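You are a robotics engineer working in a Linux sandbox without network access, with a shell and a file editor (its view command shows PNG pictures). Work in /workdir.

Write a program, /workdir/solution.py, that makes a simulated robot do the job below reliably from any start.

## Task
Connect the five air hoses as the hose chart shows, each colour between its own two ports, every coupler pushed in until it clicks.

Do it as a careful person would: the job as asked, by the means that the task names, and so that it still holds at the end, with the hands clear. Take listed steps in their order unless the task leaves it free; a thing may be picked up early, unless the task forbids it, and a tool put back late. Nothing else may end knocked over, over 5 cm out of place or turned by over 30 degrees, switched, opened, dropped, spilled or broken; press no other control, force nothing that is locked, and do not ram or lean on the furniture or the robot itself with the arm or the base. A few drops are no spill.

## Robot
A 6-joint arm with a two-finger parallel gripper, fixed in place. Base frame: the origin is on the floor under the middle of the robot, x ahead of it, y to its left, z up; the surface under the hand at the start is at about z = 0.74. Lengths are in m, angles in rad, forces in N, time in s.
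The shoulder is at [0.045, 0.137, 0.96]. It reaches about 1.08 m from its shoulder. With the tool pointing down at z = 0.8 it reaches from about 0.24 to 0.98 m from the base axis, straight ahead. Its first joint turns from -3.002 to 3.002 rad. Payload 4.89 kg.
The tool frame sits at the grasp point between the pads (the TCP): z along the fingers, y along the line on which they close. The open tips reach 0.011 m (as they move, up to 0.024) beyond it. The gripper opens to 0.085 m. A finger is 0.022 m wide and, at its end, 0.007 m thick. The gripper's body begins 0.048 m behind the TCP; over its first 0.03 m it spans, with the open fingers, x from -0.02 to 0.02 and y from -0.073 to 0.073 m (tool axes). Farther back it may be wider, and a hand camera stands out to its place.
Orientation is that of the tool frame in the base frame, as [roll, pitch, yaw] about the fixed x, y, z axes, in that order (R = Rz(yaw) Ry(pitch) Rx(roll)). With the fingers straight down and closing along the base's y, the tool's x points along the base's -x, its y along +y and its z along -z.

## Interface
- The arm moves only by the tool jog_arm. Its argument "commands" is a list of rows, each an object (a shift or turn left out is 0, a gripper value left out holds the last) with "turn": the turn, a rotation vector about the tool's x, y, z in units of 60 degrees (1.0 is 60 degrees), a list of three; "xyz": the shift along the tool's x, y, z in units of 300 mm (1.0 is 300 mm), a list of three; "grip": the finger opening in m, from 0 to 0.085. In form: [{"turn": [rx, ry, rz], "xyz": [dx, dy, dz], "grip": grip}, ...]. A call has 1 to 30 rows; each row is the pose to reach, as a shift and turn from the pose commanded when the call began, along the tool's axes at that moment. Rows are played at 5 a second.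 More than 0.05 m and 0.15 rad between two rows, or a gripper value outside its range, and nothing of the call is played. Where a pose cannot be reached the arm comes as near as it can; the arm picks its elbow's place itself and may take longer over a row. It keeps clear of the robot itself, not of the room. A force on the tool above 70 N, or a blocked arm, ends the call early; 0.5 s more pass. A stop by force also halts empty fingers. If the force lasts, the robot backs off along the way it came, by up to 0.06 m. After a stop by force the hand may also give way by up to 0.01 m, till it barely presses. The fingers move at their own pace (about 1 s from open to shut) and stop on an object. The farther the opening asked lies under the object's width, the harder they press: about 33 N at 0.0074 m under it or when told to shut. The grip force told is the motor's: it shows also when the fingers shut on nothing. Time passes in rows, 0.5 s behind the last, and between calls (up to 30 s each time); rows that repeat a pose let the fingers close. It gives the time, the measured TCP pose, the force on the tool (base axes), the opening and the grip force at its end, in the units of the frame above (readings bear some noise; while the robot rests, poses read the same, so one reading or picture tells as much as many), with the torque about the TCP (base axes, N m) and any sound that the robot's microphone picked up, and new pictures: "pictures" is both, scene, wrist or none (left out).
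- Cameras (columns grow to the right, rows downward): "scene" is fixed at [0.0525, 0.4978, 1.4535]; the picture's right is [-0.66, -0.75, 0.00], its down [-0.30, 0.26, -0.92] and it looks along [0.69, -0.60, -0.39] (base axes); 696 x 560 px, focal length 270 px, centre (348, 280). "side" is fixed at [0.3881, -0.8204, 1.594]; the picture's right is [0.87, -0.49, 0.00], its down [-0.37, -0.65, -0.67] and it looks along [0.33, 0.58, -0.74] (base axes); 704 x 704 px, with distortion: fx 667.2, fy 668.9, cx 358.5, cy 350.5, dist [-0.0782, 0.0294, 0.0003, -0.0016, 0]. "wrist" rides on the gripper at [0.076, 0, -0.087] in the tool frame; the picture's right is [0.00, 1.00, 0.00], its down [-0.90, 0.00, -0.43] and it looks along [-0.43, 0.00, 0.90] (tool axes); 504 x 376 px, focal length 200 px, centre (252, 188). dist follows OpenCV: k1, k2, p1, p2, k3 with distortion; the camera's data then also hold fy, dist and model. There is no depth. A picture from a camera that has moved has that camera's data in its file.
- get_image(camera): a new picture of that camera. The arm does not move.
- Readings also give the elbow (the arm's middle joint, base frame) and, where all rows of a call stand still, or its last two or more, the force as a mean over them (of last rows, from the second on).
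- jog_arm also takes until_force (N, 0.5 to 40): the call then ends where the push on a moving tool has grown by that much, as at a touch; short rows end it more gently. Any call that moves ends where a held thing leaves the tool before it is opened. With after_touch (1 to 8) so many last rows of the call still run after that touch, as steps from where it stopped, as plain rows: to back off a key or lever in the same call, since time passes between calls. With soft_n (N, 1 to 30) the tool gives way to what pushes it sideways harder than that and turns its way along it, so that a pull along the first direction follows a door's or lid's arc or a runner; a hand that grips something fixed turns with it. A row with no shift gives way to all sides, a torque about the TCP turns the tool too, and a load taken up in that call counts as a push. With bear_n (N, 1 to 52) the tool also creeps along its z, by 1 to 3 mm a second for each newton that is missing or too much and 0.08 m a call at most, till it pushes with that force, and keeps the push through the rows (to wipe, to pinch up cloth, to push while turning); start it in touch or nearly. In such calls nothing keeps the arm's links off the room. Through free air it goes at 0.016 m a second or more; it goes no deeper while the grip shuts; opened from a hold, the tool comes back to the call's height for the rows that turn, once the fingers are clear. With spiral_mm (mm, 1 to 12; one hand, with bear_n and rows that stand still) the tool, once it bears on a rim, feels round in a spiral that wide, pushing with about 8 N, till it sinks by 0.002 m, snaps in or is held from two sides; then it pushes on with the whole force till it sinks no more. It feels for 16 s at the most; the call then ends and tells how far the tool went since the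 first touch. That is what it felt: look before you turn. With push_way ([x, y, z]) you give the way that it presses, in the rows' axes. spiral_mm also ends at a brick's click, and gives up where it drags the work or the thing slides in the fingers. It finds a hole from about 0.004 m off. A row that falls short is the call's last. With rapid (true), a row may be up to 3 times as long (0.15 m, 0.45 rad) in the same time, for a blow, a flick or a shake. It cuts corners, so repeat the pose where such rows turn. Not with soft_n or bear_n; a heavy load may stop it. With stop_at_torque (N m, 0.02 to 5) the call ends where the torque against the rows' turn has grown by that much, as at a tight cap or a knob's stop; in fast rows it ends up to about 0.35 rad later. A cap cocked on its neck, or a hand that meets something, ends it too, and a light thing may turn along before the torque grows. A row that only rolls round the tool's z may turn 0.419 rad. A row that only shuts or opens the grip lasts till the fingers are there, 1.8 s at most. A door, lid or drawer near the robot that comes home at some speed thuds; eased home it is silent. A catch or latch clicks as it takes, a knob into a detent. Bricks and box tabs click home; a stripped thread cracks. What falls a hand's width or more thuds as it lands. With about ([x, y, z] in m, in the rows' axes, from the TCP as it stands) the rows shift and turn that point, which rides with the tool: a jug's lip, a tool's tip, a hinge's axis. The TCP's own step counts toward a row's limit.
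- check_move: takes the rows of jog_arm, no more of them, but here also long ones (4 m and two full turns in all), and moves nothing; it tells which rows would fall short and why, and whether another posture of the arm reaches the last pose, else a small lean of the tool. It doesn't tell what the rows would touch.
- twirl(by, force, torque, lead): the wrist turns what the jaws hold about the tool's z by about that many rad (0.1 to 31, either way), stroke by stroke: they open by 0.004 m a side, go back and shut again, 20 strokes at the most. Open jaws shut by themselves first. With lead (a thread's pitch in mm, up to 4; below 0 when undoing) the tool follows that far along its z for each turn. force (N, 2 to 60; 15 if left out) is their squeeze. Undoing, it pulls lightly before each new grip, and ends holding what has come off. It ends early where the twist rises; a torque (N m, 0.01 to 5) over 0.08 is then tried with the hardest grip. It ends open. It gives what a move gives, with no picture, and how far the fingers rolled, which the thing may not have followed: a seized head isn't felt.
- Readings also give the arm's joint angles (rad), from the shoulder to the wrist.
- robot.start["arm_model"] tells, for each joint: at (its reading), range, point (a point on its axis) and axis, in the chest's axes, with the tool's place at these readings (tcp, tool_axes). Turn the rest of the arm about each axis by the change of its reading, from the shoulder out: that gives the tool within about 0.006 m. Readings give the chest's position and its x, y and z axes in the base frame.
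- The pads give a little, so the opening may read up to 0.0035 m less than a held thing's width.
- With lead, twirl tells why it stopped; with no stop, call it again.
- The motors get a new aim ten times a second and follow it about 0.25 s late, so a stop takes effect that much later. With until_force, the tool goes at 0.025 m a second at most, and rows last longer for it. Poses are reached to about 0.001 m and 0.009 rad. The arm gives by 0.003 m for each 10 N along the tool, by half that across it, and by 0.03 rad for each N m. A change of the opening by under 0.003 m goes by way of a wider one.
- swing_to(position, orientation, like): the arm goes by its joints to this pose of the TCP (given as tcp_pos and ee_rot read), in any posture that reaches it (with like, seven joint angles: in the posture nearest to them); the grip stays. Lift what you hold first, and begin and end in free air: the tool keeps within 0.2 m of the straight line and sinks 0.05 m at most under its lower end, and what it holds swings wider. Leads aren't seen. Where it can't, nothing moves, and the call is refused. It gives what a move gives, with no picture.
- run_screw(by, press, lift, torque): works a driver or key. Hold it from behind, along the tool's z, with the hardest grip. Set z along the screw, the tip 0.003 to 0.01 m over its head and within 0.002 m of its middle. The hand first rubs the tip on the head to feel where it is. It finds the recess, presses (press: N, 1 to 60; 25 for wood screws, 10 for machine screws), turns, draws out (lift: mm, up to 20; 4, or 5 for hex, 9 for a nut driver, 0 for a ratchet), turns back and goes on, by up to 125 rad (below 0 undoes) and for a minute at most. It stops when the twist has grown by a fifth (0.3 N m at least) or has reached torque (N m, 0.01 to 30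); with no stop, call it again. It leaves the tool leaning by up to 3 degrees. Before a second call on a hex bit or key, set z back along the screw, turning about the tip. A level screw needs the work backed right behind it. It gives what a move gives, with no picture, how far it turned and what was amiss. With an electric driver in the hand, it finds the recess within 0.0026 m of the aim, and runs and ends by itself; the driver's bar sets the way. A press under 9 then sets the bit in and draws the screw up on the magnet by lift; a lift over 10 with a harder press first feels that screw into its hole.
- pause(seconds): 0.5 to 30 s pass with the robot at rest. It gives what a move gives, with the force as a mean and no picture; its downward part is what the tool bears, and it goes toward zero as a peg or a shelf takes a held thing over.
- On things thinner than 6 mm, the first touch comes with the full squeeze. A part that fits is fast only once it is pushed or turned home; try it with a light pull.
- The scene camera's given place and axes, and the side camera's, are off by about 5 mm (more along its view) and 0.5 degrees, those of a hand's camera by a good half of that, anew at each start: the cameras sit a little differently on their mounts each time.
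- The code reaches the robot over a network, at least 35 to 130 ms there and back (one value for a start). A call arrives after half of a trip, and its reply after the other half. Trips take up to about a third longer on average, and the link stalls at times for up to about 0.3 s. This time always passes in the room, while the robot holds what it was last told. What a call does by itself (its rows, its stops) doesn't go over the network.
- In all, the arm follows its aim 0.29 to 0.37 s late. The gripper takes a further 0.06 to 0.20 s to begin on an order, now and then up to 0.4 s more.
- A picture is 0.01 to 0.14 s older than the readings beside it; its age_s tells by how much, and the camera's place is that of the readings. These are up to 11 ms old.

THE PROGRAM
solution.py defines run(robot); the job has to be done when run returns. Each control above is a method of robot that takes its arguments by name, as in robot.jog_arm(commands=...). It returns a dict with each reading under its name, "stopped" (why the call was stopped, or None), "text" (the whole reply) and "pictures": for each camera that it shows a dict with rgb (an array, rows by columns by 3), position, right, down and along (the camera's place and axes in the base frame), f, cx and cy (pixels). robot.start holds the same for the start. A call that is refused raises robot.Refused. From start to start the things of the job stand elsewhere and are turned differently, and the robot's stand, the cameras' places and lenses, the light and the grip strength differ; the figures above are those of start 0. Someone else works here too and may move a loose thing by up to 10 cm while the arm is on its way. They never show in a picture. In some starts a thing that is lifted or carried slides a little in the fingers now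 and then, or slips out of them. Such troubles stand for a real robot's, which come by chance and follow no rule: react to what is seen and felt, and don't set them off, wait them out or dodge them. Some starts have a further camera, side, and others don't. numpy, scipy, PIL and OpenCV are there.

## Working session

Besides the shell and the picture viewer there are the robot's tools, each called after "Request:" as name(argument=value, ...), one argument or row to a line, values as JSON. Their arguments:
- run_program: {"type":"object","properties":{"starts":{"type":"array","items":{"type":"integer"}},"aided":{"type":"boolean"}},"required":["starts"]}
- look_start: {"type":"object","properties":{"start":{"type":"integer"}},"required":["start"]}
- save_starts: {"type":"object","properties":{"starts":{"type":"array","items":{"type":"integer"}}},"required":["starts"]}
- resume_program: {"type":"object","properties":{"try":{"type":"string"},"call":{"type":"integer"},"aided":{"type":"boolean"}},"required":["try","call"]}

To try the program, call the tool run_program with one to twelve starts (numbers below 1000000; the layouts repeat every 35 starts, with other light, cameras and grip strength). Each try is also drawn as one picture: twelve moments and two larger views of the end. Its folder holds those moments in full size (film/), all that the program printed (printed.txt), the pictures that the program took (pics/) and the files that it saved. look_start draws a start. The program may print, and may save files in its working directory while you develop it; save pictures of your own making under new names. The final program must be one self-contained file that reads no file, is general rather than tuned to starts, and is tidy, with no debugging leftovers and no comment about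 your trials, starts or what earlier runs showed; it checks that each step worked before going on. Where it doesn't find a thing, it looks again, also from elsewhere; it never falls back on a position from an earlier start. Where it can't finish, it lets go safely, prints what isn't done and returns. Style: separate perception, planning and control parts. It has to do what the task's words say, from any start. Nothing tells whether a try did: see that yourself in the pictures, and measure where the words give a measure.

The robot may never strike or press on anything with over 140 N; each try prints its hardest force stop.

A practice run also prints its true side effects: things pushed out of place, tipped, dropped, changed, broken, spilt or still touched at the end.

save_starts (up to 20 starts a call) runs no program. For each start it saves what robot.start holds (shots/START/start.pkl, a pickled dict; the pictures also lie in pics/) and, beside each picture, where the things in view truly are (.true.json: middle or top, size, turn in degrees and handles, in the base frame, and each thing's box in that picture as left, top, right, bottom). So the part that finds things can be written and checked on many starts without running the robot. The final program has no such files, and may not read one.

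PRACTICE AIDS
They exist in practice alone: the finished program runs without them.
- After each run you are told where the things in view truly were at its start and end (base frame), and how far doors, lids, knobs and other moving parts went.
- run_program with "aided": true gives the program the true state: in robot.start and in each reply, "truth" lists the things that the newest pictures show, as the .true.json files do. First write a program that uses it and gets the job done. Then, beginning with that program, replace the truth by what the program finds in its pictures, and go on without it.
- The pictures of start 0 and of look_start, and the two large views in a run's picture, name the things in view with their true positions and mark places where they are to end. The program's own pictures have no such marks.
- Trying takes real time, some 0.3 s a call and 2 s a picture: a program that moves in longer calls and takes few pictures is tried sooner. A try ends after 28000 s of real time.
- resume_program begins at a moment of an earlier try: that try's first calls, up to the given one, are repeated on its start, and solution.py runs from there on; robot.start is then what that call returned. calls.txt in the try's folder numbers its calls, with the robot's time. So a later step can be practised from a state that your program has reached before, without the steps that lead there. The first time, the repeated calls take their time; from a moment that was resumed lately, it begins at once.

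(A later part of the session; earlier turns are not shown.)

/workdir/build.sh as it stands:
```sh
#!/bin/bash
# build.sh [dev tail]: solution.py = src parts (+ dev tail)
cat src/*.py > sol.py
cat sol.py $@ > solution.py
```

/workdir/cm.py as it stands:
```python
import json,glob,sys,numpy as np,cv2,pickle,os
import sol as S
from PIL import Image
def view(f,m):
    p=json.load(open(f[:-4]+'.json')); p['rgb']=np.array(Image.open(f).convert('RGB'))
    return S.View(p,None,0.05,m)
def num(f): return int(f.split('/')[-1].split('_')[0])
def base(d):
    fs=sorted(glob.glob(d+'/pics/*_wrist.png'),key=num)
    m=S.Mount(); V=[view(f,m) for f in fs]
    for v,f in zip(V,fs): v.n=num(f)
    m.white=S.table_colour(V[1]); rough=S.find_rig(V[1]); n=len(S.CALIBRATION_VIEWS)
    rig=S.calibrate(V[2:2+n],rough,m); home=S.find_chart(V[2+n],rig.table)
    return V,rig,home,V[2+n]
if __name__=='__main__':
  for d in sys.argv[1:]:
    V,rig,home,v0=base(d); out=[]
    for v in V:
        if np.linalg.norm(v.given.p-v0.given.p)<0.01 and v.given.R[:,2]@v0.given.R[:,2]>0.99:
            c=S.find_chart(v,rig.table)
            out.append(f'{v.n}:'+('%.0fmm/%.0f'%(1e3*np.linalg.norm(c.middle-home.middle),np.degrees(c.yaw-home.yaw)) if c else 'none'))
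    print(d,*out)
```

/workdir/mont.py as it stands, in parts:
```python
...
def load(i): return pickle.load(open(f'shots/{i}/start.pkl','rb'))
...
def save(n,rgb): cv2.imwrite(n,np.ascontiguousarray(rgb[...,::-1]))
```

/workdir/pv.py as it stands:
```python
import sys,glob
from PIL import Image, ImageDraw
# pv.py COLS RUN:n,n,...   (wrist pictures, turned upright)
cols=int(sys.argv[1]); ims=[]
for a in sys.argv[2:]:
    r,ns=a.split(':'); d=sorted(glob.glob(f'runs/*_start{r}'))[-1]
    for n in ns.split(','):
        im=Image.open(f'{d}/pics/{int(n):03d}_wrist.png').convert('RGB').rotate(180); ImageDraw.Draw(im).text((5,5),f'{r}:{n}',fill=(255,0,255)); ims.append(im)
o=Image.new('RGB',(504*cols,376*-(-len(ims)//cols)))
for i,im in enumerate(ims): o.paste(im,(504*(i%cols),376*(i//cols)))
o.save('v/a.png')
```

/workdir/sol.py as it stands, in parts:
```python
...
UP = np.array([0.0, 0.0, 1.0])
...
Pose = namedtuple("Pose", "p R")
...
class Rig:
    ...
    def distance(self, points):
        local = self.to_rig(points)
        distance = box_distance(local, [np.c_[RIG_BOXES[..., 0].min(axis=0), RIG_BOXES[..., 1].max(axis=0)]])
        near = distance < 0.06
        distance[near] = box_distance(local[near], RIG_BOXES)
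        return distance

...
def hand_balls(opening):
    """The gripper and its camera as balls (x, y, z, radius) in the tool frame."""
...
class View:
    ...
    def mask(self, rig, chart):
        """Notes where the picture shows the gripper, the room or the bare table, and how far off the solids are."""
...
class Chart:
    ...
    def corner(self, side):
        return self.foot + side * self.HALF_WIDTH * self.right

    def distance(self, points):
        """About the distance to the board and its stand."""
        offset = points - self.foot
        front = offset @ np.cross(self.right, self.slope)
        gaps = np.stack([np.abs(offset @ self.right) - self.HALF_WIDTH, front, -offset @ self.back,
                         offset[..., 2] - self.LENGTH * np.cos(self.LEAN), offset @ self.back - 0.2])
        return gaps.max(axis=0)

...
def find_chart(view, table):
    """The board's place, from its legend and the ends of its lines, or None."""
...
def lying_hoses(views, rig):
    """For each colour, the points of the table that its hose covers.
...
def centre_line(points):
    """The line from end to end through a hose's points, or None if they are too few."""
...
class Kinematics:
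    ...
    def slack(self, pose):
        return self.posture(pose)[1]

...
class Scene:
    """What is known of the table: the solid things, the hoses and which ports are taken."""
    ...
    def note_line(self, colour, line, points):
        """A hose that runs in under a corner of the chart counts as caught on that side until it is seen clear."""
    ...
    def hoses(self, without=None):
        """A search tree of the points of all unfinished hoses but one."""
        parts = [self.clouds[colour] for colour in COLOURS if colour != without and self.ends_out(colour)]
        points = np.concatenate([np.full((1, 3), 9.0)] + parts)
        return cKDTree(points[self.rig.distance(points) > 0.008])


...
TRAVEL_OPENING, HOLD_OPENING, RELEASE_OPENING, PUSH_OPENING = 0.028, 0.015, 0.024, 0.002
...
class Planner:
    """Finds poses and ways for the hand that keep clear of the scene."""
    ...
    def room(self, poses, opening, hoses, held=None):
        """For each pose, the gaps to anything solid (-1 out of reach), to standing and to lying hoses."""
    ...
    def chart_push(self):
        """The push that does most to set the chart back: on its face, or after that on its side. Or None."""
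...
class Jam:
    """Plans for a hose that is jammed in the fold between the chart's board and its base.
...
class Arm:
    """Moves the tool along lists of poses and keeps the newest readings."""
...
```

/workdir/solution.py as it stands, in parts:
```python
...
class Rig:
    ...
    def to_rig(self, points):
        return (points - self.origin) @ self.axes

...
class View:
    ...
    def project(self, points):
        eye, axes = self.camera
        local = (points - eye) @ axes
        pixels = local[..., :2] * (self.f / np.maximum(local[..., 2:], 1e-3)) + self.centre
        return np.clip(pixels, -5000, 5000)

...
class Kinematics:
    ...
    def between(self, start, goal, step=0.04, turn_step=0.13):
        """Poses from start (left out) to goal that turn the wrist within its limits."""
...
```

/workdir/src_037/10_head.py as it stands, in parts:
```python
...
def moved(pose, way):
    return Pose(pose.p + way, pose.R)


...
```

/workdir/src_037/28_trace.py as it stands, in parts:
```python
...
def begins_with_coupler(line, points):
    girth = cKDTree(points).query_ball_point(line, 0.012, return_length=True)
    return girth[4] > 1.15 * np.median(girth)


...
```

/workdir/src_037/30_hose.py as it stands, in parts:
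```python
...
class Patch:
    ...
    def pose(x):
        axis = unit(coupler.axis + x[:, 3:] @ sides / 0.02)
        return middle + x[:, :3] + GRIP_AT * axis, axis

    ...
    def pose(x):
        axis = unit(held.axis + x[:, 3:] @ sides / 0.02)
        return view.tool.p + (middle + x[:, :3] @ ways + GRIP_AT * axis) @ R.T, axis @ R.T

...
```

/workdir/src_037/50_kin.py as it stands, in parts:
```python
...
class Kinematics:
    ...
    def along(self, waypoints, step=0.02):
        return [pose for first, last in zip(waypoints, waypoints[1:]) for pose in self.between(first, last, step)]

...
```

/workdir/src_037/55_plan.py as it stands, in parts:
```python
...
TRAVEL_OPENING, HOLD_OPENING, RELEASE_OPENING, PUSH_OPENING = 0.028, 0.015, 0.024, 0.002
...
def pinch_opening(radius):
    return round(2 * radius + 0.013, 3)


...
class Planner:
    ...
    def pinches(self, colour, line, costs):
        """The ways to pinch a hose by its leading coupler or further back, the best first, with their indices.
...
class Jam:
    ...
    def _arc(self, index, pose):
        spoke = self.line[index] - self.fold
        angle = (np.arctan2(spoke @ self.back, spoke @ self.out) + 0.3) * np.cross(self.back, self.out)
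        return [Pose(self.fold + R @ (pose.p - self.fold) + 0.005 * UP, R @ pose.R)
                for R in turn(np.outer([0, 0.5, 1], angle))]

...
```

View /workdir/v/a.png

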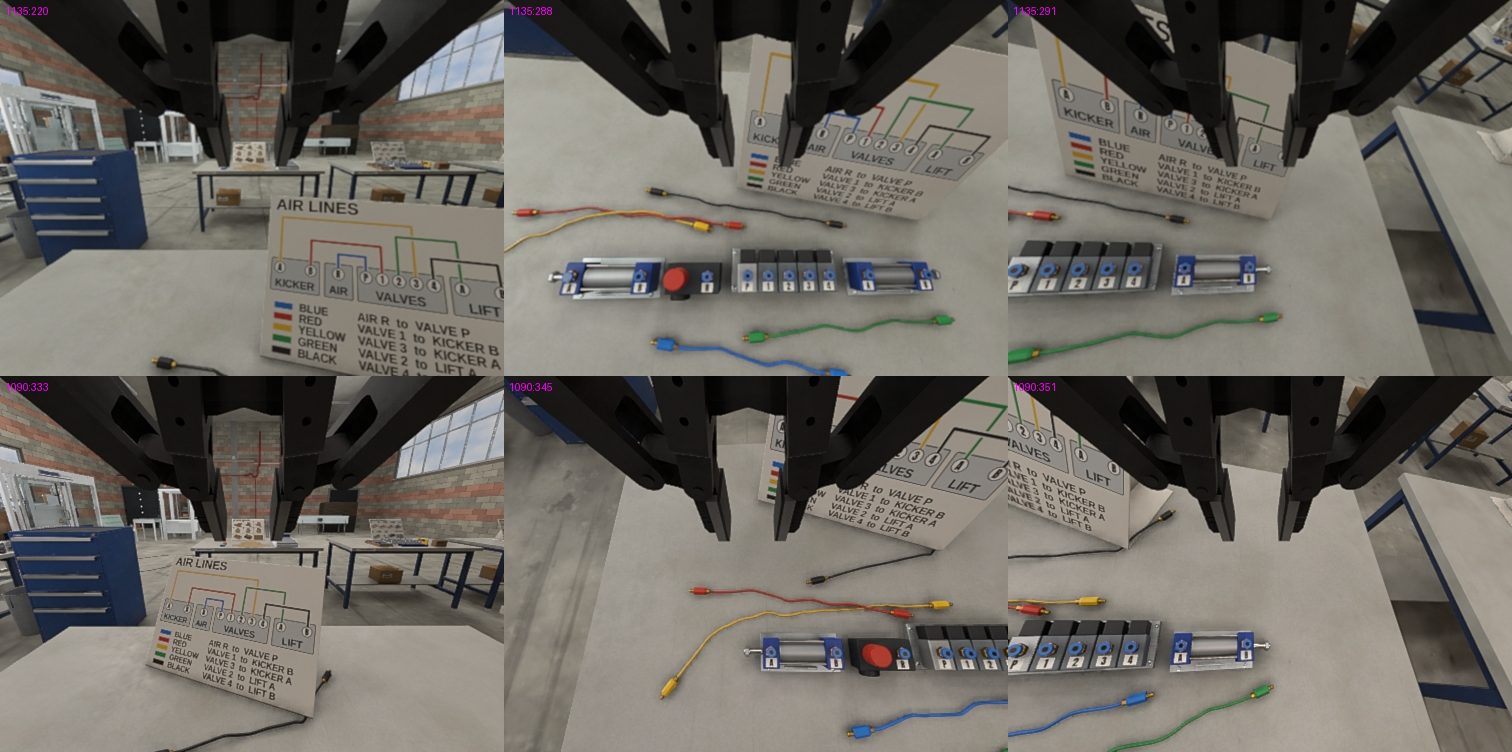

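View /workdir/v/b.png

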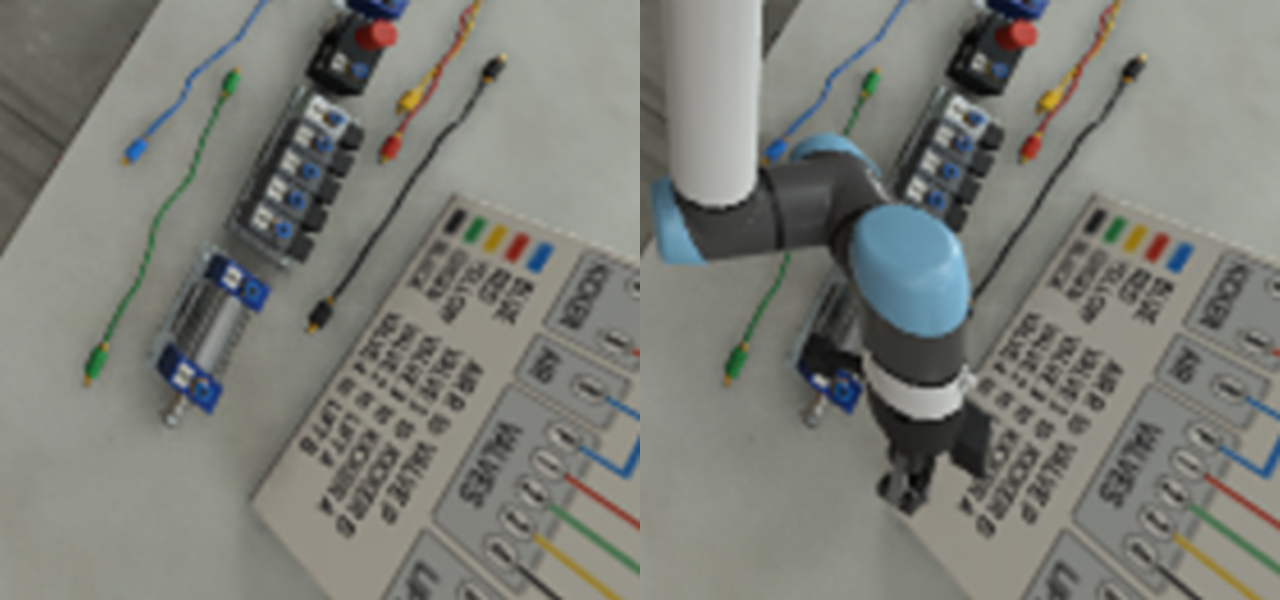

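```bash
cd /workdir && python3 pv.py 3 1090:123,159,194,229,256,282 && sed -n 1470,1566p solution.py && sed -n 1672,1750p solution.py
```

```text
COMPLIANCE = 0.00042


class Arm:
    """Moves the tool along lists of poses and keeps the newest readings."""

    def __init__(self, robot):
        self.robot, self.kinematics, self.mount = robot, Kinematics(robot.start), Mount()
        self.clicks = 0
        self._note(robot.start)
        given = View(robot.start["pictures"]["wrist"], self.pose, self.opening, self.mount).given
        self.camera_in_tool = Pose(self.pose.R.T @ (given.p - self.pose.p), self.pose.R.T @ given.R)

    def _note(self, reply):
        self.pose = Pose(np.array(reply["tcp_pos"]), Rotation.from_euler("xyz", reply["ee_rot"]).as_matrix())
        self.opening = reply["opening"]
        self.force = np.array(reply.get("mean force", reply["wrist_force"]))
        self.stopped = reply["stopped"] or "out of reach" in reply["text"]
        self.clicks += any(word in str(reply.get("heard", "")) for word in ("snap", "click"))

    def follow(self, poses, grip=None, **options):
        """Plays the poses; False if the arm was stopped on the way or fell short."""
        for first in range(0, len(poses), 30):
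            p, R = self.pose
            rows = [{"xyz": (R.T @ (pose.p - p) / 0.3).tolist(),
                     "turn": (turn_vector(R.T @ pose.R) / (np.pi / 3)).tolist()}
                    for pose in poses[first:first + 30]]
            if grip is not None:
                rows = [dict(row, grip=float(grip)) for row in rows]
            self._note(self.robot.jog_arm(commands=rows, **options))
            if self.stopped:
                return False
        return True

    def move(self, *goals, step=0.04, grip=None, **options):
        poses = [self.pose]
        for goal in goals:
            poses += self.kinematics.between(poses[-1], goal, step)
        return self.follow(poses[1:], grip, **options)

    def shift(self, way, **options):
        return self.move(moved(self.pose, way), **options)

    def reach(self, goal):
        """Moves to a pose near by and corrects what is left; a touch ends it."""
        for _ in range(3):
            if not self.move(goal, step=0.012, until_force=10) or np.linalg.norm(self.pose.p - goal.p) < 0.0004:
                break

    def ease(self):
        """Gives way to the force on the tool until it hardly presses."""
        for _ in range(3):
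            self.rest(0.5)
            if np.linalg.norm(self.force) < 2.0:
                break
            self.shift(self.force * COMPLIANCE)

    def feel_in(self):
        """Bears down and feels round for a hole, then pushes on."""
        self.follow([self.pose] * 3, bear_n=25, spiral_mm=5, push_way=(self.pose.R.T @ -UP).tolist())

    def press(self):
        """Pushes down harder than a port's catch needs."""
        self.shift(-0.016 * UP, step=0.002, until_force=23)

    def is_held_down(self):
        """Whether a light pull meets resistance at once; afterwards it pushes home again."""
        self.ease()
        low = self.pose.p[2]
        for _ in range(4):
            self.shift(0.001 * UP)
            self.rest(0.5)
            if self.force[2] < -2.5:
                break
        holds = self.force[2] < -2.5 and self.pose.p[2] - low < 0.003
        self.press()
        self.ease()
        return holds

    def rest(self, seconds):
        self._note(self.robot.pause(seconds=seconds))

    def set_grip(self, width):
        self.follow([self.pose] * 4, width)

    def release(self):
        if self.opening < 0.02:
            self.set_grip(RELEASE_OPENING)

    def look(self):
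        self.rest(0.5)
        picture = self.robot.get_image(camera="wrist")["pictures"]["wrist"]
        return View(picture, self.pose, self.opening, self.mount)


# ======================================================================================
        return views, settle(best, self.scene.rig.table)

    # ---- Moving ----------------------------------------------------------------------

    def go(self, goal, opening=TRAVEL_OPENING):
        """Takes the empty hand to a pose; False if there is none, no way, or the arm was stopped."""
        start, planner = self.arm.pose, self.planner
        route = goal and (planner.route(start, goal, opening) or planner.detour(start, goal, opening))
        return bool(route) and self.arm.move(*route, grip=opening)

    def carry(self, *goals, step=0.022, **options):
        done = self.arm.move(*goals, step=step, **options)
        if self.arm.opening < 0.009:
            self.held = None
            raise Setback("the coupler slipped out of the fingers")
        if not done:
            raise Setback("the arm was stopped while it carried a coupler")

    def carry_round(self, goal, allowed=None):
        route = self.planner.route(self.arm.pose, goal, HOLD_OPENING, self.held, allowed)
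        if route is None:
            raise Setback("there is no way on with the coupler")
        self.carry(*route)

    def leave_port(self, held, port):
        """Opens the fingers a little and draws them out to the front of the row."""
        arm, self.held = self.arm, None
        arm.set_grip(RELEASE_OPENING)
        arm.move(self.planner.off_port(held, port), self.planner.before_port(held, port), step=0.015)

    def recover(self):
        """Sets down what the hand holds and frees the fingers."""
        arm, rig = self.arm, self.scene.rig
        if self.held and in_base(arm.pose, self.held).tip[2] > rig.table + 0.05:
            u, v, _ = rig.to_rig(in_base(arm.pose, self.held).tip)
            low = upright_pose(self.held, rig.to_base((u, min(v, -FRONT), 0.015)), -across(UP, arm.pose.R[:, 2]))
            arm.move(*self.planner.route(arm.pose, low, HOLD_OPENING, self.held) or [], step=0.022)
        self.held = None
        if arm.opening < 0.02 or arm.pose.p[2] < rig.table + 0.06:
            arm.release()
            ways = [moved(arm.pose, 0.045 * way) for way in (-arm.pose.R[:, 2], across(arm.pose.R[:, 1]))]
            gaps = self.planner.room(ways, RELEASE_OPENING, self.scene.hoses()).solid
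            arm.move(ways[np.minimum(gaps, 0.004).argmax()], step=0.015)

    # ---- Towing ----------------------------------------------------------------------

    def pinch(self, tow):
        """Shuts the fingers on a lying hose or its coupler, from above."""
        arm, colour = self.arm, tow.colour
        self.tows[colour] += colour not in self.scene.caught
        self.scene.tried[colour].append(tow.point)
        if not self.go(moved(tow.pose, 0.05 * UP), pinch_opening(tow.radius)):
            raise Setback("the hose cannot be pinched")
        offset = hose_offset(self.look(), colour, tow.point, unit(np.cross(UP, tow.pose.R[:, 1])), tow.radius)
        if offset is None:
            raise Setback("the hose is not where it was")
        arm.reach(moved(tow.pose, offset + 0.016 * UP))
        arm.shift(-0.0162 * UP, step=0.002, until_force=5)
        if arm.pose.p[2] > tow.pose.p[2] + 0.0065:
            raise Setback("a finger came down on something")
        arm.set_grip(0.0)
        if not -0.004 < arm.opening - 2 * tow.radius < 0.0028:
            raise Setback("the fingers did not shut on the hose alone")

    def tow(self, tow):
        """Draws a lying hose along the planned path; if it keeps catching on something, it is set down there."""
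        arm = self.arm
        self.pinch(tow)
        poses = arm.kinematics.along([arm.pose] + tow.path)
        for _ in range(3):
            if arm.follow(poses, until_force=12) or arm.opening < tow.radius:
                break
            arm.ease()
            poses = poses[np.argmin([np.linalg.norm(pose.p - arm.pose.p) for pose in poses]):]
            poses = arm.kinematics.between(arm.pose, poses[0], 0.02) + poses[1:]
        if arm.stopped:
            arm.shift(min(tow.path[-1].p[2] - arm.pose.p[2], 0) * UP, step=0.01, until_force=5)
        self.let_go()
```

View /workdir/v/a.png

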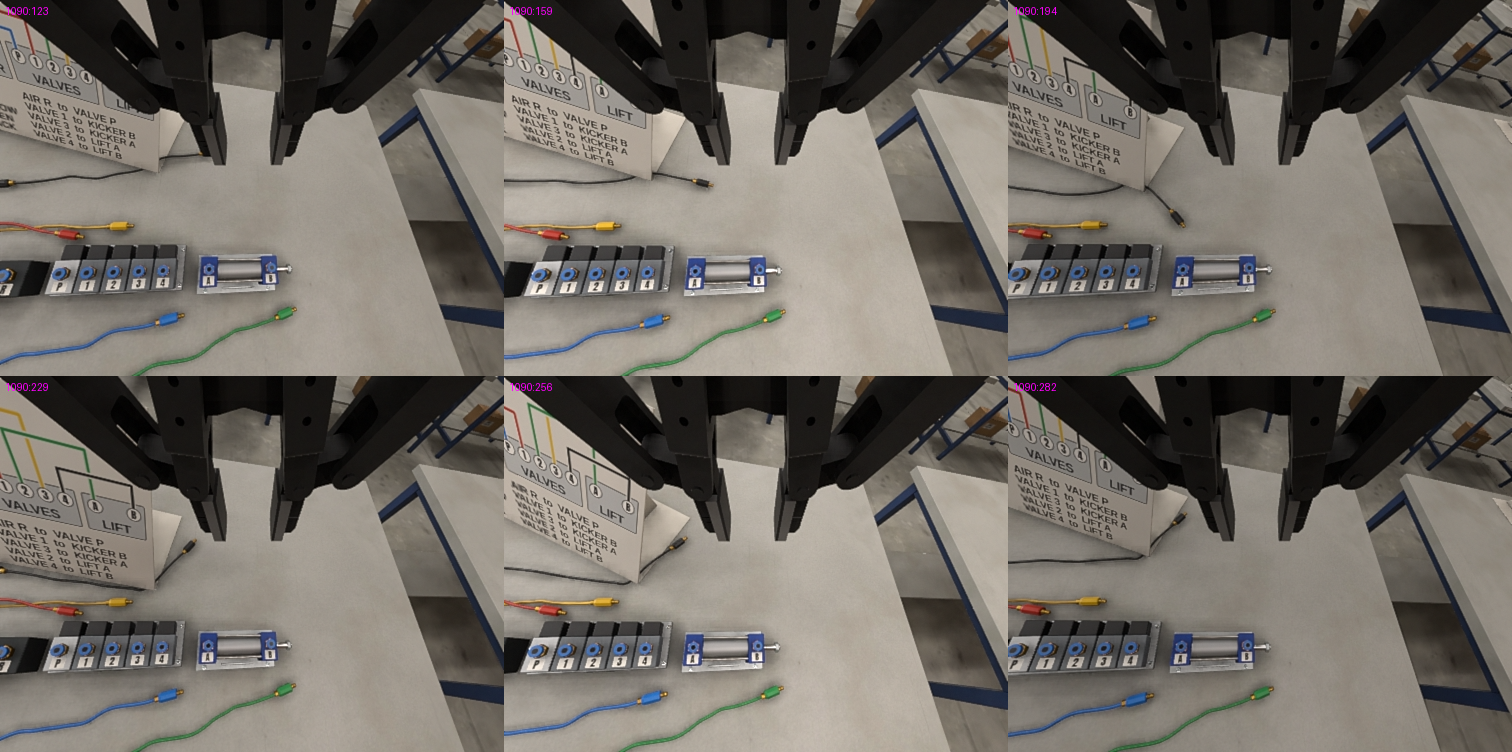

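```bash
cd /workdir && sed -n 1010,1036p solution.py && sed -n 1184,1272p solution.py && cat > rp.py <<'EOF'
from cm import *
from sol import *
W=dict(blue=(2,3),red=(1,4),yellow=(0,6),green=(5,8),black=(7,9))
class State:
    def __init__(s,start):
        s.d=sorted(glob.glob(f'runs/*_start{start}'))[0]
        s.V,s.rig,s.home,s.v0=base(s.d)
        st=pickle.load(open(f'shots/{start%35}/start.pkl','rb'))
        s.arm=Arm(type('R',(),dict(start=st)))
        c=s.arm.camera_in_tool
        for v in s.V:
            R=v.given.R@c.R.T; v.tool=Pose(v.given.p-R@c.p,R); v.opening=0.028
        s.scene=Scene(s.rig,s.home,W); s.P=Planner(s.arm.kinematics,c,s.scene)
    def at(s,n):
        i=[v.n for v in s.V].index(n); sc=s.scene
        sc.chart=find_chart(s.V[i],s.rig.table); s.views=s.V[i+1:i+7]
        for v in s.views: v.mask(s.rig,sc.chart)
        s.lines={}
        for colour,points in lying_hoses(s.views,s.rig).items():
            line=centre_line(points)
            if line is not None: s.lines[colour]=line; sc.note_line(colour,line,points)
        return s
EOF
cat > t50.py <<'EOF'
from rp import *
s=State(1090); s.at(25); s.scene.chart_handled=1
for n in (139,174,210,236):
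    s.at(n); j=Jam(s.P,'black',s.lines['black'])
    print(n,s.scene.caught,'astray',(j.astray@j.back).round(3),'corner',j.corner.round(3),[(round(x*1e3),round(y*1e3)) for x,y in zip(j.x[:36:3],j.y[:36:3])])
    print('   ',[f() is not None for f in (j.lever,j.swing,j.rake)])
s=State(1135); s.at(25); s.scene.chart_handled=1
for n in (220,246,272):
    s.at(n); p=s.P.chart_push(); c=s.scene.chart
    print(n,s.scene.caught,[(np.array([c.right,c.back,UP])@(q.p-c.foot)).round(3) for q in p[:3]],'x',p[0].R[:,0].round(2),'z',p[0].R[:,2].round(2))
    print('  room',np.array(s.P.room(p[:2],PUSH_OPENING,s.scene.hoses())).round(3).tolist(),'slack',[round(s.P.kinematics.slack(q),3) for q in p[:3]])
    b=hand_balls(PUSH_OPENING); pts=p[1].p+b[:,:3]@p[1].R.T; g=c.distance(pts)-b[:,3]; k=np.argsort(g)[:3]; print('  nearest to chart',b[k].round(3).tolist(),g[k].round(3), 'rig',(s.rig.distance(pts)-b[:,3]).min().round(3))
EOF
python3 t50.py
```

```text
class Planner:
    """Finds poses and ways for the hand that keep clear of the scene."""

    def __init__(self, kinematics, camera_in_tool, scene):
        self.kinematics, self.camera_in_tool, self.scene = kinematics, camera_in_tool, scene

    # ---- Free ways -------------------------------------------------------------------

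    def room(self, poses, opening, hoses, held=None):
        """For each pose, the gaps to anything solid (-1 out of reach), to standing and to lying hoses."""
        balls = hand_balls(opening)
        if held is not None:
            balls = np.r_[balls, np.c_[behind_tip(held, [0.003, 0.008, 0.018, 0.03]), [0.003, 0.003, 0.008, 0.008]]]
        postures = [self.kinematics.posture(pose) for pose in poses]
        gaps = np.full((3, len(poses)), -1.0)
        able = [i for i, (_, slack) in enumerate(postures) if slack > 0]
        if able:
            elbow, end, bend, centre = np.array([postures[i][0] for i in able]).transpose(1, 0, 2)
            links = np.stack([centre, bend, (bend + end) / 2, end, 0.75 * end + 0.25 * elbow], axis=1)
            points = np.concatenate([[poses[i].p + balls[:, :3] @ poses[i].R.T for i in able], links], axis=1)
            solid = np.minimum(self.scene.distance(points), points[..., 2] - self.scene.rig.table + 0.002)
            lying = hoses.query(points, distance_upper_bound=0.08)[0]
            distances = np.array([solid, self.scene.wall_distance(points), lying])
            gaps[:, able] = (distances - np.r_[balls[:, 3], [0.055] * links.shape[1]]).min(axis=2)
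        return Gaps(*gaps)

    def back_in_reach(self, pose, opening, hoses, held):
    def pinches(self, colour, line, costs):
        """The ways to pinch a hose by its leading coupler or further back, the best first, with their indices.

        A coupler is pinched by its upper half, so that the fingers stay above hoses beside it.
        """
        scene, hoses, options = self.scene, self.scene.hoses(colour), []
        coupler = end_coupler(colour, line, scene.rig.table)
        places = [(index, line[index], unit(line[index - 3] - line[index + 3]), HOSE_RADIUS)
                  for index in range(10, len(line) - 12, 2)]
        if begins_with_coupler(line, scene.clouds[colour]):
            places.append((4, behind_tip(coupler, GRIP_AT), coupler.axis, BODY_RADIUS))
        for index, point, way, radius in places:
            tips = finger_tips(pinch_pose(point, way, radius), pinch_opening(radius))
            crowding = 0.009 - min(hoses.query(tips)[0].min(), hoses.query(line[index - 2:index + 3])[0].min() - 0.002)
            if (crowding < 0.005 or radius == BODY_RADIUS) and costs[index] < np.inf:
                cost = (costs[index] + 120 * max(crowding, 0) + 50 * max(0.012 - scene.distance(tips).min(), 0)
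                        + scene.times_tried(colour, point) + (index == 10))
                rolls = [(side * roll, risk) for roll, risk in ROLL_COSTS[radius] for side in (1, -1)[:1 + (roll > 0)]]
                for sign, pitch, (roll, risk) in product((1, -1), (0, 0.25, -0.25, 0.5, -0.5), rolls):
                    awkward = 0.5 * abs(pitch) + risk + 0.02 * (sign < 0)
                    options.append((cost + awkward, index, point, sign * way, radius, pitch, roll))
        for cost, index, point, way, radius, pitch, roll in sorted(options, key=lambda option: option[0]):
            yield index, Tow(cost, colour, point, radius, pinch_pose(point, way, radius, pitch, roll), None)

    def tow(self, colour, line, costs, path_of, least_gap=0.002):
        """The best pinch on the line whose path (by index and pose) keeps the gap, or None."""
        hoses = self.scene.hoses(colour)

        def gap(poses, opening):
            return np.min(self.room(poses, opening, hoses)[:2])

        for index, tow in self.pinches(colour, line, costs):
            if gap([tow.pose, moved(tow.pose, 0.05 * UP)], pinch_opening(tow.radius)) > 0.0015:
                path = path_of(index, tow.pose)
                if path and gap(self.kinematics.along([tow.pose] + path), HOLD_OPENING) > least_gap:
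                    return tow._replace(path=path)
        return None

    def lead(self, colour, line, stops):
        """A tow that leads the end at which the line begins through stops: places and ways in the rig's frame."""
        rig, stubs = self.scene.rig, LINE_STEP * np.arange(len(line))
        end_shows = begins_with_coupler(line, self.scene.clouds[colour])
        unseen = 0 if end_shows else np.clip(shortfall(colour, line) - 0.02, 0, 0.1)

        def path_of(index, pose):
            lift, heading = (0.025 + 0.75 * stubs[index]) * UP, unit(line[0] - line[max(index, 7)])
            path = [moved(pose, lift)]
            for place, way in stops:
                way = rig.axes[:, :2] @ way
                swing = turn(UP * np.arctan2(np.cross(heading, way)[2], heading @ way))
                end = rig.to_base((*place, HOSE_RADIUS)) - unseen * way
                path.append(Pose(end + swing @ (pose.p - line[0]) + lift, swing @ pose.R))
            return path + [moved(path[-1], 0.005 * UP - lift)]

        return self.tow(colour, line, np.where(stubs < 0.16, 8 * stubs, np.inf), path_of)

    def fetch(self, colour, line):
        """A tow along the lane behind the row and out past its end."""
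        line = min(line, line[::-1], key=lambda way: self.scene.rig.to_rig(way[0])[0])
        u = self.scene.rig.to_rig(line[0])[0]
        lane = [((place, LANE), (-1, 0)) for place in (u - 0.06, ROW_END + 0.02) if ROW_END < place < u]
        return self.lead(colour, line, lane + [PARKING.get(colour, PARKING["black"])])

    def loosen(self, colour, line):
        """A short tow, by whatever part can be pinched, to the side that has more room."""
        hoses, back = self.scene.hoses(colour), self.scene.rig.back

        def room_at(way, point):
            return min(hoses.query(point + way)[0], self.scene.distance((point + way)[None])[0] - 0.02)

        def path_of(index, pose):
            way = max((step * back for step in (0.04, -0.04, 0.07)), key=lambda way: room_at(way, line[index]))
            return [moved(pose, step) for step in (0.03 * UP, 0.03 * UP + way, 0.005 * UP + way)]

        along = self.scene.rig.to_rig(line)[:, 0]
        return self.tow(colour, line, 3 * (along - along.min()), path_of)

    def spread(self, colour, line):
        """A tow that brings one end to open table in front of the row."""
        rig, hoses, tows = self.scene.rig, self.scene.hoses(colour), []
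        for way in (line, line[::-1]):
            if self.scene.is_far_in(way[0]):
                continue
            u, sign = rig.to_rig(way[0])[0], np.sign((way[0] - way[-1]) @ rig.along)
            places = [(np.clip(u + sign * on, -0.2, 0.8), v) for on in (0.04, 0.1) for v in (-0.14, -0.1, -0.18)]
            place = max(places, key=lambda place: min(hoses.query(rig.to_base((*place, 0)))[0], 0.05))
            tows.append(self.lead(colour, way, [(place, (sign, 0))]))
        return min(filter(None, tows), key=by_cost, default=None)

139 {'black': np.float64(1.0)} astray -0.019 corner [ 0.9   -0.268  0.742] [(121, 51), (106, 49), (91, 49), (77, 47), (62, 44), (47, 42), (32, 41), (18, 38), (4, 35), (-10, 28), (-21, 19), (-33, 10)]
    [False, True, True]
174 {'black': np.float64(1.0)} astray -0.043 corner [ 0.871 -0.277  0.742] [(101, -16), (87, -12), (77, -1), (64, 6), (50, 11), (36, 17), (23, 23), (8, 26), (-6, 24), (-18, 16), (-31, 8), (-44, 0)]
    [True, True, True]
210 {'black': np.float64(1.0)} astray -0.091 corner [ 0.828 -0.27   0.742] [(45, 141), (38, 128), (34, 114), (27, 102), (20, 89), (12, 76), (6, 62), (2, 48), (-3, 34), (-17, 29), (-31, 25), (-45, 21)]
    [False, False, False]
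236 {'black': np.float64(1.0)} astray -0.066 corner [ 0.849 -0.261  0.742] [(20, 141), (17, 127), (12, 113), (6, 100), (3, 85), (-1, 71), (-6, 56), (-10, 42), (-12, 27), (-16, 13), (-19, -2), (-29, -11)]
    [False, False, False]
220 {} [array([ 0.17 , -0.037,  0.078]), array([ 0.17 , -0.037,  0.048]), array([0.141, 0.113, 0.048])] x [-0.76 -0.18 -0.62] z [ 0.62 -0.48 -0.62]
  room [[0.034, 0.011], [0.945, 0.945], [inf, 0.044]] slack [np.float64(0.146), np.float64(0.142), np.float64(0.014)]
  nearest to chart [[-0.011, 0.009, 0.024, 0.0], [-0.011, 0.001, 0.024, 0.0], [-0.004, 0.009, 0.024, 0.0]] [0.028 0.03  0.03 ] rig 0.011
246 {} [array([ 0.17 , -0.037,  0.078]), array([ 0.17 , -0.037,  0.048]), array([0.144, 0.106, 0.048])] x [-0.76 -0.18 -0.62] z [ 0.62 -0.47 -0.62]
  room [[0.028, 0.005], [0.945, 0.945], [inf, 0.05]] slack [np.float64(0.134), np.float64(0.131), np.float64(0.01)]
  nearest to chart [[-0.011, 0.009, 0.024, 0.0], [-0.011, 0.001, 0.024, 0.0], [-0.004, 0.009, 0.024, 0.0]] [0.028 0.03  0.03 ] rig 0.005
272 {} [array([ 0.17 , -0.037,  0.078]), array([ 0.17 , -0.037,  0.048]), array([0.144, 0.106, 0.048])] x [-0.76 -0.18 -0.62] z [ 0.62 -0.47 -0.62]
  room [[0.028, 0.005], [0.945, 0.945], [inf, 0.05]] slack [np.float64(0.135), np.float64(0.131), np.float64(0.01)]
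  nearest to chart [[-0.011, 0.009, 0.024, 0.0], [-0.011, 0.001, 0.024, 0.0], [-0.004, 0.009, 0.024, 0.0]] [0.028 0.03  0.03 ] rig 0.005
```

```bash
cd /workdir && sed -n 148,178p solution.py && cat > t51.py <<'EOF'
from rp import *
s=State(1135); s.at(25); s.scene.chart_handled=1
for n in (220,246):
    s.at(n); p=s.P.chart_push(); c=s.scene.chart; b=hand_balls(PUSH_OPENING)
    for q in s.P.kinematics.between(p[1],p[2],0.01)[:9]:
        pts=q.p+b[:,:3]@q.R.T; g=s.rig.distance(pts)-b[:,3]; k=g.argmin()
        print(n,'run %.0f'%(1e3*np.linalg.norm(q.p-p[1].p)),'rig gap %.0f'%(1e3*g[k]),b[k].round(3),s.rig.to_rig(pts[k]).round(3),'chart gap %.0f'%(1e3*(c.distance(pts)-b[:,3]).min()))
EOF
python3 t51.py; python3 - <<'EOF'
from PIL import Image, ImageDraw
import sys; sys.path.insert(0,'/workdir')
from rp import *
s=State(1090); s.at(25); o=Image.new('RGB',(1600,800))
for j,(n,ks) in enumerate(((174,(174,190,194,197)),(210,(210,220,226,229)))):
    s.at(n)
    for i,k in enumerate(ks):
        v=[v for v in s.V if v.n==k][0]; x,y=v.project(s.scene.chart.corner(1)); h=60 if k!=197 else 150
        im=Image.fromarray(v.rgb).crop((int(x)-h,int(y)-h,int(x)+h,int(y)+h)).rotate(180).resize((400,400),Image.BICUBIC); ImageDraw.Draw(im).text((5,5),str(k),fill=(255,0,255)); o.paste(im,(400*i,400*j))
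o.save('v/a.png')
EOF
awk '$1>=188 && $1<=210' runs/037_start1090/calls.txt | tr '\n' ';'; echo; awk '$1>=192 && $1<=214' runs/037_start1055/calls.txt | tr '\n' ';'
```

```text
def finger_lean(opening):
    return np.arcsin((opening / 2 - 0.0057) / 0.0575)


def finger_reach(opening):
    return 0.0575 * np.cos(finger_lean(opening)) - 0.0333


@lru_cache(None)
def hand_balls(opening):
    """The gripper and its camera as balls (x, y, z, radius) in the tool frame."""
    half, tip, fold = opening / 2, finger_reach(opening), 0.7 - finger_lean(opening)
    knuckle, heel = (half + 0.0075, tip - 0.0445), (half + 0.0275, tip - 0.049)
    elbow = (0.0326 + 0.0317 * np.cos(fold - 0.117), -0.0835 + 0.0317 * np.sin(fold - 0.117))
    finger = [(x, y, tip - z, 0) for x in (-0.011, -0.004, 0.004, 0.011) for y in (half, half + 0.0077)
              for z in (0, 0.005, 0.011, 0.018, 0.027, 0.037)]
    for start, end, width in (((half + 0.007, tip - 0.024), heel, 0.005), (heel, elbow, 0.0075),
                              (knuckle, (0.0132, -0.0775), 0.0135), (elbow, (0.0306, -0.0835), 0.006)):
        finger += [(x, y, z, 0.006) for y, z in np.linspace(start, end, 6) for x in (-width, width)]
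    body = [(x, y, -0.078, 0.02) for x in (-0.012, 0.012) for y in (-0.018, 0, 0.018)]
    body += [(0, 0, -z, 0.04) for z in (0.11, 0.14, 0.17, 0.2)]
    body += [(0.081, 0, -0.098, 0.018), (0.062, 0, -0.108, 0.008), (0.047, 0, -0.117, 0.008),
             (-0.043, 0, -0.09, 0.02), (-0.043, 0, -0.112, 0.02)]
    return np.concatenate([finger, np.array(finger) * [1, -1, 1, 1], body])


# ======================================================================================
# Perception
# ======================================================================================

220 run 10 rig gap 7 [ 0.081  0.    -0.098  0.018] [ 0.598 -0.049  0.06 ] chart gap 20
220 run 19 rig gap -1 [ 0.081  0.    -0.098  0.018] [ 0.598 -0.04   0.06 ] chart gap 12
220 run 29 rig gap -5 [ 0.081  0.    -0.098  0.018] [ 0.598 -0.03   0.061] chart gap 4
220 run 38 rig gap -5 [ 0.081  0.    -0.098  0.018] [ 0.598 -0.021  0.061] chart gap -4
220 run 48 rig gap -6 [ 0.081  0.    -0.098  0.018] [ 0.598 -0.011  0.061] chart gap -12
220 run 57 rig gap -7 [ 0.081  0.    -0.098  0.018] [ 0.598 -0.001  0.061] chart gap -21
220 run 67 rig gap -7 [ 0.081  0.    -0.098  0.018] [0.598 0.008 0.061] chart gap -29
220 run 77 rig gap -5 [ 0.081  0.    -0.098  0.018] [0.598 0.018 0.061] chart gap -37
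220 run 86 rig gap -0 [ 0.081  0.    -0.098  0.018] [0.598 0.027 0.061] chart gap -45
246 run 10 rig gap -3 [ 0.081  0.    -0.098  0.018] [ 0.601 -0.037  0.06 ] chart gap 20
246 run 19 rig gap -6 [ 0.081  0.    -0.098  0.018] [ 0.601 -0.028  0.06 ] chart gap 12
246 run 29 rig gap -6 [ 0.081  0.    -0.098  0.018] [ 0.601 -0.018  0.06 ] chart gap 3
246 run 39 rig gap -9 [ 0.081  0.    -0.098  0.018] [ 0.601 -0.008  0.06 ] chart gap -5
246 run 48 rig gap -9 [ 0.081  0.    -0.098  0.018] [0.601 0.001 0.06 ] chart gap -13
246 run 58 rig gap -9 [ 0.081  0.    -0.098  0.018] [0.601 0.011 0.06 ] chart gap -21
246 run 68 rig gap -4 [ 0.081  0.    -0.098  0.018] [0.6   0.021 0.06 ] chart gap -30
246 run 77 rig gap 2 [ 0.081  0.    -0.098  0.018] [0.6  0.03 0.06] chart gap -38
246 run 87 rig gap 10 [ 0.081  0.    -0.098  0.018] [0.6  0.04 0.06] chart gap -46
188 308.2 s jog_arm;189 309.3 s pause;190 309.3 s get_image;191 311.3 s jog_arm;192 312.4 s pause;193 312.4 s get_image;194 315.8 s jog_arm;195 316.8 s pause;196 316.9 s get_image;197 319.3 s jog_arm;198 320.4 s pause;199 320.4 s get_image;200 325.1 s jog_arm;201 332.7 s jog_arm;202 335.0 s jog_arm;203 338.1 s jog_arm;204 339.1 s pause;205 339.2 s get_image;206 342.2 s jog_arm;207 343.2 s pause;208 343.3 s get_image;209 346.8 s jog_arm;210 347.9 s pause;
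192 314.3 s get_image;193 316.4 s jog_arm;194 317.5 s pause;195 317.6 s get_image;196 320.8 s jog_arm;197 321.9 s pause;198 322.0 s get_image;199 324.4 s jog_arm;200 325.5 s pause;201 325.6 s get_image;202 330.8 s jog_arm;203 340.4 s jog_arm;204 343.2 s jog_arm;205 347.1 s jog_arm;206 348.1 s pause;207 348.2 s get_image;208 351.1 s jog_arm;209 352.2 s pause;210 352.2 s get_image;211 354.8 s jog_arm;212 355.9 s pause;213 355.9 s get_image;214 358.6 s jog_arm;
```

View /workdir/v/a.png

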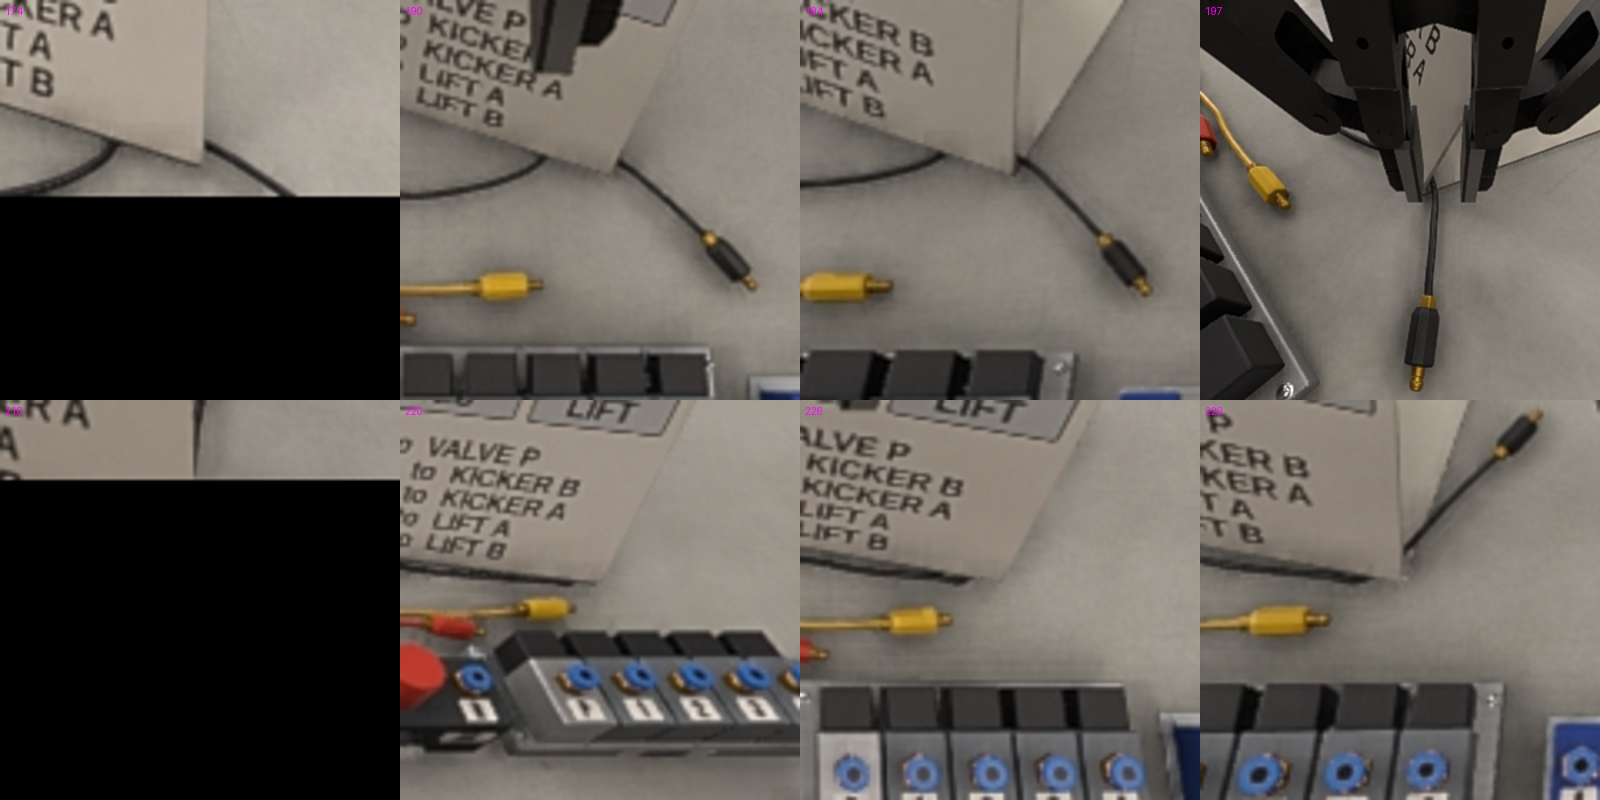

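```bash
cd /workdir
cat > t52.py <<'EOF'
from rp import *
s=State(1090); s.at(25); s.scene.chart_handled=1
for n in (210,236,262,288):
    s.at(n); j=Jam(s.P,'black',s.lines['black']); P=s.P; hoses=s.scene.hoses('black')
    print(n,'fold',(np.array([j.out,j.back])@(j.fold-j.corner)).round(3),'coupler',begins_with_coupler(j.line,s.scene.clouds['black']),'corner v',s.rig.to_rig(j.corner).round(3),'end',round(j.x[4],3),round(j.y[4],3))
    costs=np.where(j.x>-0.01,-5*j.x,np.inf); ok=[]; best=-9
    for index,tow in P.pinches('black',j.line,costs):
        g=np.min(P.room([tow.pose,moved(tow.pose,0.05*UP)],pinch_opening(tow.radius),hoses)[:2]); best=max(best,g)
        if g>0.0015:
            path=j._arc(index,tow.pose); G=P.room(P.kinematics.along([tow.pose]+path),HOLD_OPENING,hoses).solid
            ok.append((index,round(g,3),round(G.min(),3),f'{G.argmin()}/{len(G)}',(np.array([j.out,j.back])@tow.pose.R[:,2]).round(2).tolist()))
    print('  best',round(best,3),len(ok),ok[:6])
EOF
python3 t52.py
cat > dev_r1.py <<'EOF'


def run(robot):
    print(robot.start["stopped"], robot.start["wrist_force"], robot.start["wrist_torque"], robot.start["tcp_pos"], robot.start["ee_rot"])
    print(robot.start["text"][:400])
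EOF
./build.sh dev_r1.py
```

```text
210 fold [-0.122 -0.001] coupler True corner v [0.39  0.1   0.002] end 0.039 0.123
  best -0.007 0 []
236 fold [-0.019 -0.002] coupler True corner v [0.382 0.121 0.002] end 0.015 0.122
  best -0.03 0 []
262 fold [-0.033 -0.002] coupler False corner v [0.405 0.171 0.002] end -0.005 0.076
  best -0.03 0 []
288 fold [-0.015 -0.005] coupler False corner v [0.371 0.199 0.002] end 0.012 0.079
  best -0.024 0 []
```

Request:
resume_program(
  try="037_start1135",
  call=256,
  aided=true,
)

```text
start 1135: the program ran to its end; ended at 425 s after 0 calls; force stops 0; side effects: none; picture: runs/038_start1135/film.png
truly, at the start (base frame, m): blue hose middle [0.593, -0.229, 0.744]; blue coupler middle [0.618, -0.078, 0.747], turned 171.0 degrees; blue coupler middle [0.566, -0.381, 0.747], turned 171.0 degrees; red hose middle [0.849, -0.133, 0.745]; red coupler middle [0.867, 0.073, 0.747], turned 160.0 degrees; red coupler middle [0.868, -0.339, 0.747], turned -159.0 degrees; yellow hose middle [0.808, -0.328, 0.743]; yellow coupler middle [0.895, -0.049, 0.747], turned 152.0 degrees; yellow coupler middle [0.747, -0.614, 0.747], turned 164.0 degrees; green hose middle [0.635, -0.415, 0.744]; green coupler middle [0.624, -0.232, 0.747], turned -177.0 degrees; green coupler middle [0.643, -0.598, 0.747], turned -177.0 degrees; black hose middle [0.899, -0.281, 0.746]; black coupler middle [0.945, -0.089, 0.747], turned -12.0 degrees; black coupler middle [0.846, -0.472, 0.747], turned 165.0 degrees
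truly, at the end (base frame, m): blue hose middle [0.593, -0.229, 0.744]; blue coupler middle [0.618, -0.078, 0.747], turned 171.0 degrees; blue coupler middle [0.566, -0.381, 0.747], turned 171.0 degrees; red hose middle [0.838, 0.011, 0.745]; red coupler middle [0.839, 0.219, 0.747], turned 167.0 degrees; red coupler middle [0.818, -0.197, 0.747], turned -173.0 degrees; yellow hose middle [0.78, 0.14, 0.744]; yellow coupler middle [0.592, 0.329, 0.747], turned -111.0 degrees; yellow coupler middle [0.815, -0.13, 0.747], turned 150.0 degrees; green hose middle [0.635, -0.415, 0.744]; green coupler middle [0.624, -0.232, 0.747], turned -177.0 degrees; green coupler middle [0.643, -0.598, 0.747], turned -177.0 degrees; black hose middle [0.856, -0.216, 0.748]; black coupler middle [0.889, -0.021, 0.747], turned -10.0 degrees; black coupler middle [0.823, -0.412, 0.748], turned 172.0 degrees; hose chart middle [0.963, -0.416, 0.873], turned -99.0 degrees
stopped in row 4: the force on the tool changed by as much as was asked; the commanded pose now lies on the row's line, as far along as the tool got [-1.3, -0.1, 0.3] [0.04, 0.05, 0.03] [0.814, -0.5624, 0.7903] [-2.491, 0.677, -2.906]
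t: 424.7
tcp_pos: [0.814, -0.5624, 0.7903]
ee_rot: [-2.491, 0.677, -2.906]
wrist_force: [-1.3, -0.1, 0.3]
wrist_torque: [0.04, 0.05, 0.03]
opening: 0.0024
grasp_force: 0.0
joint angles: [-0.819, 1.161, 0.0, 1.162, 3.217, 1.436, -0.752]
elbow: [0.3308, -0.2822, 1.1293]
joints allow a turn about the tool's z of: [3.665, -2.269]
chest position: [0.0, 0.0001, 0.96]
chest axes: [[1.0, 0.0, 0.0], [0.0,
```

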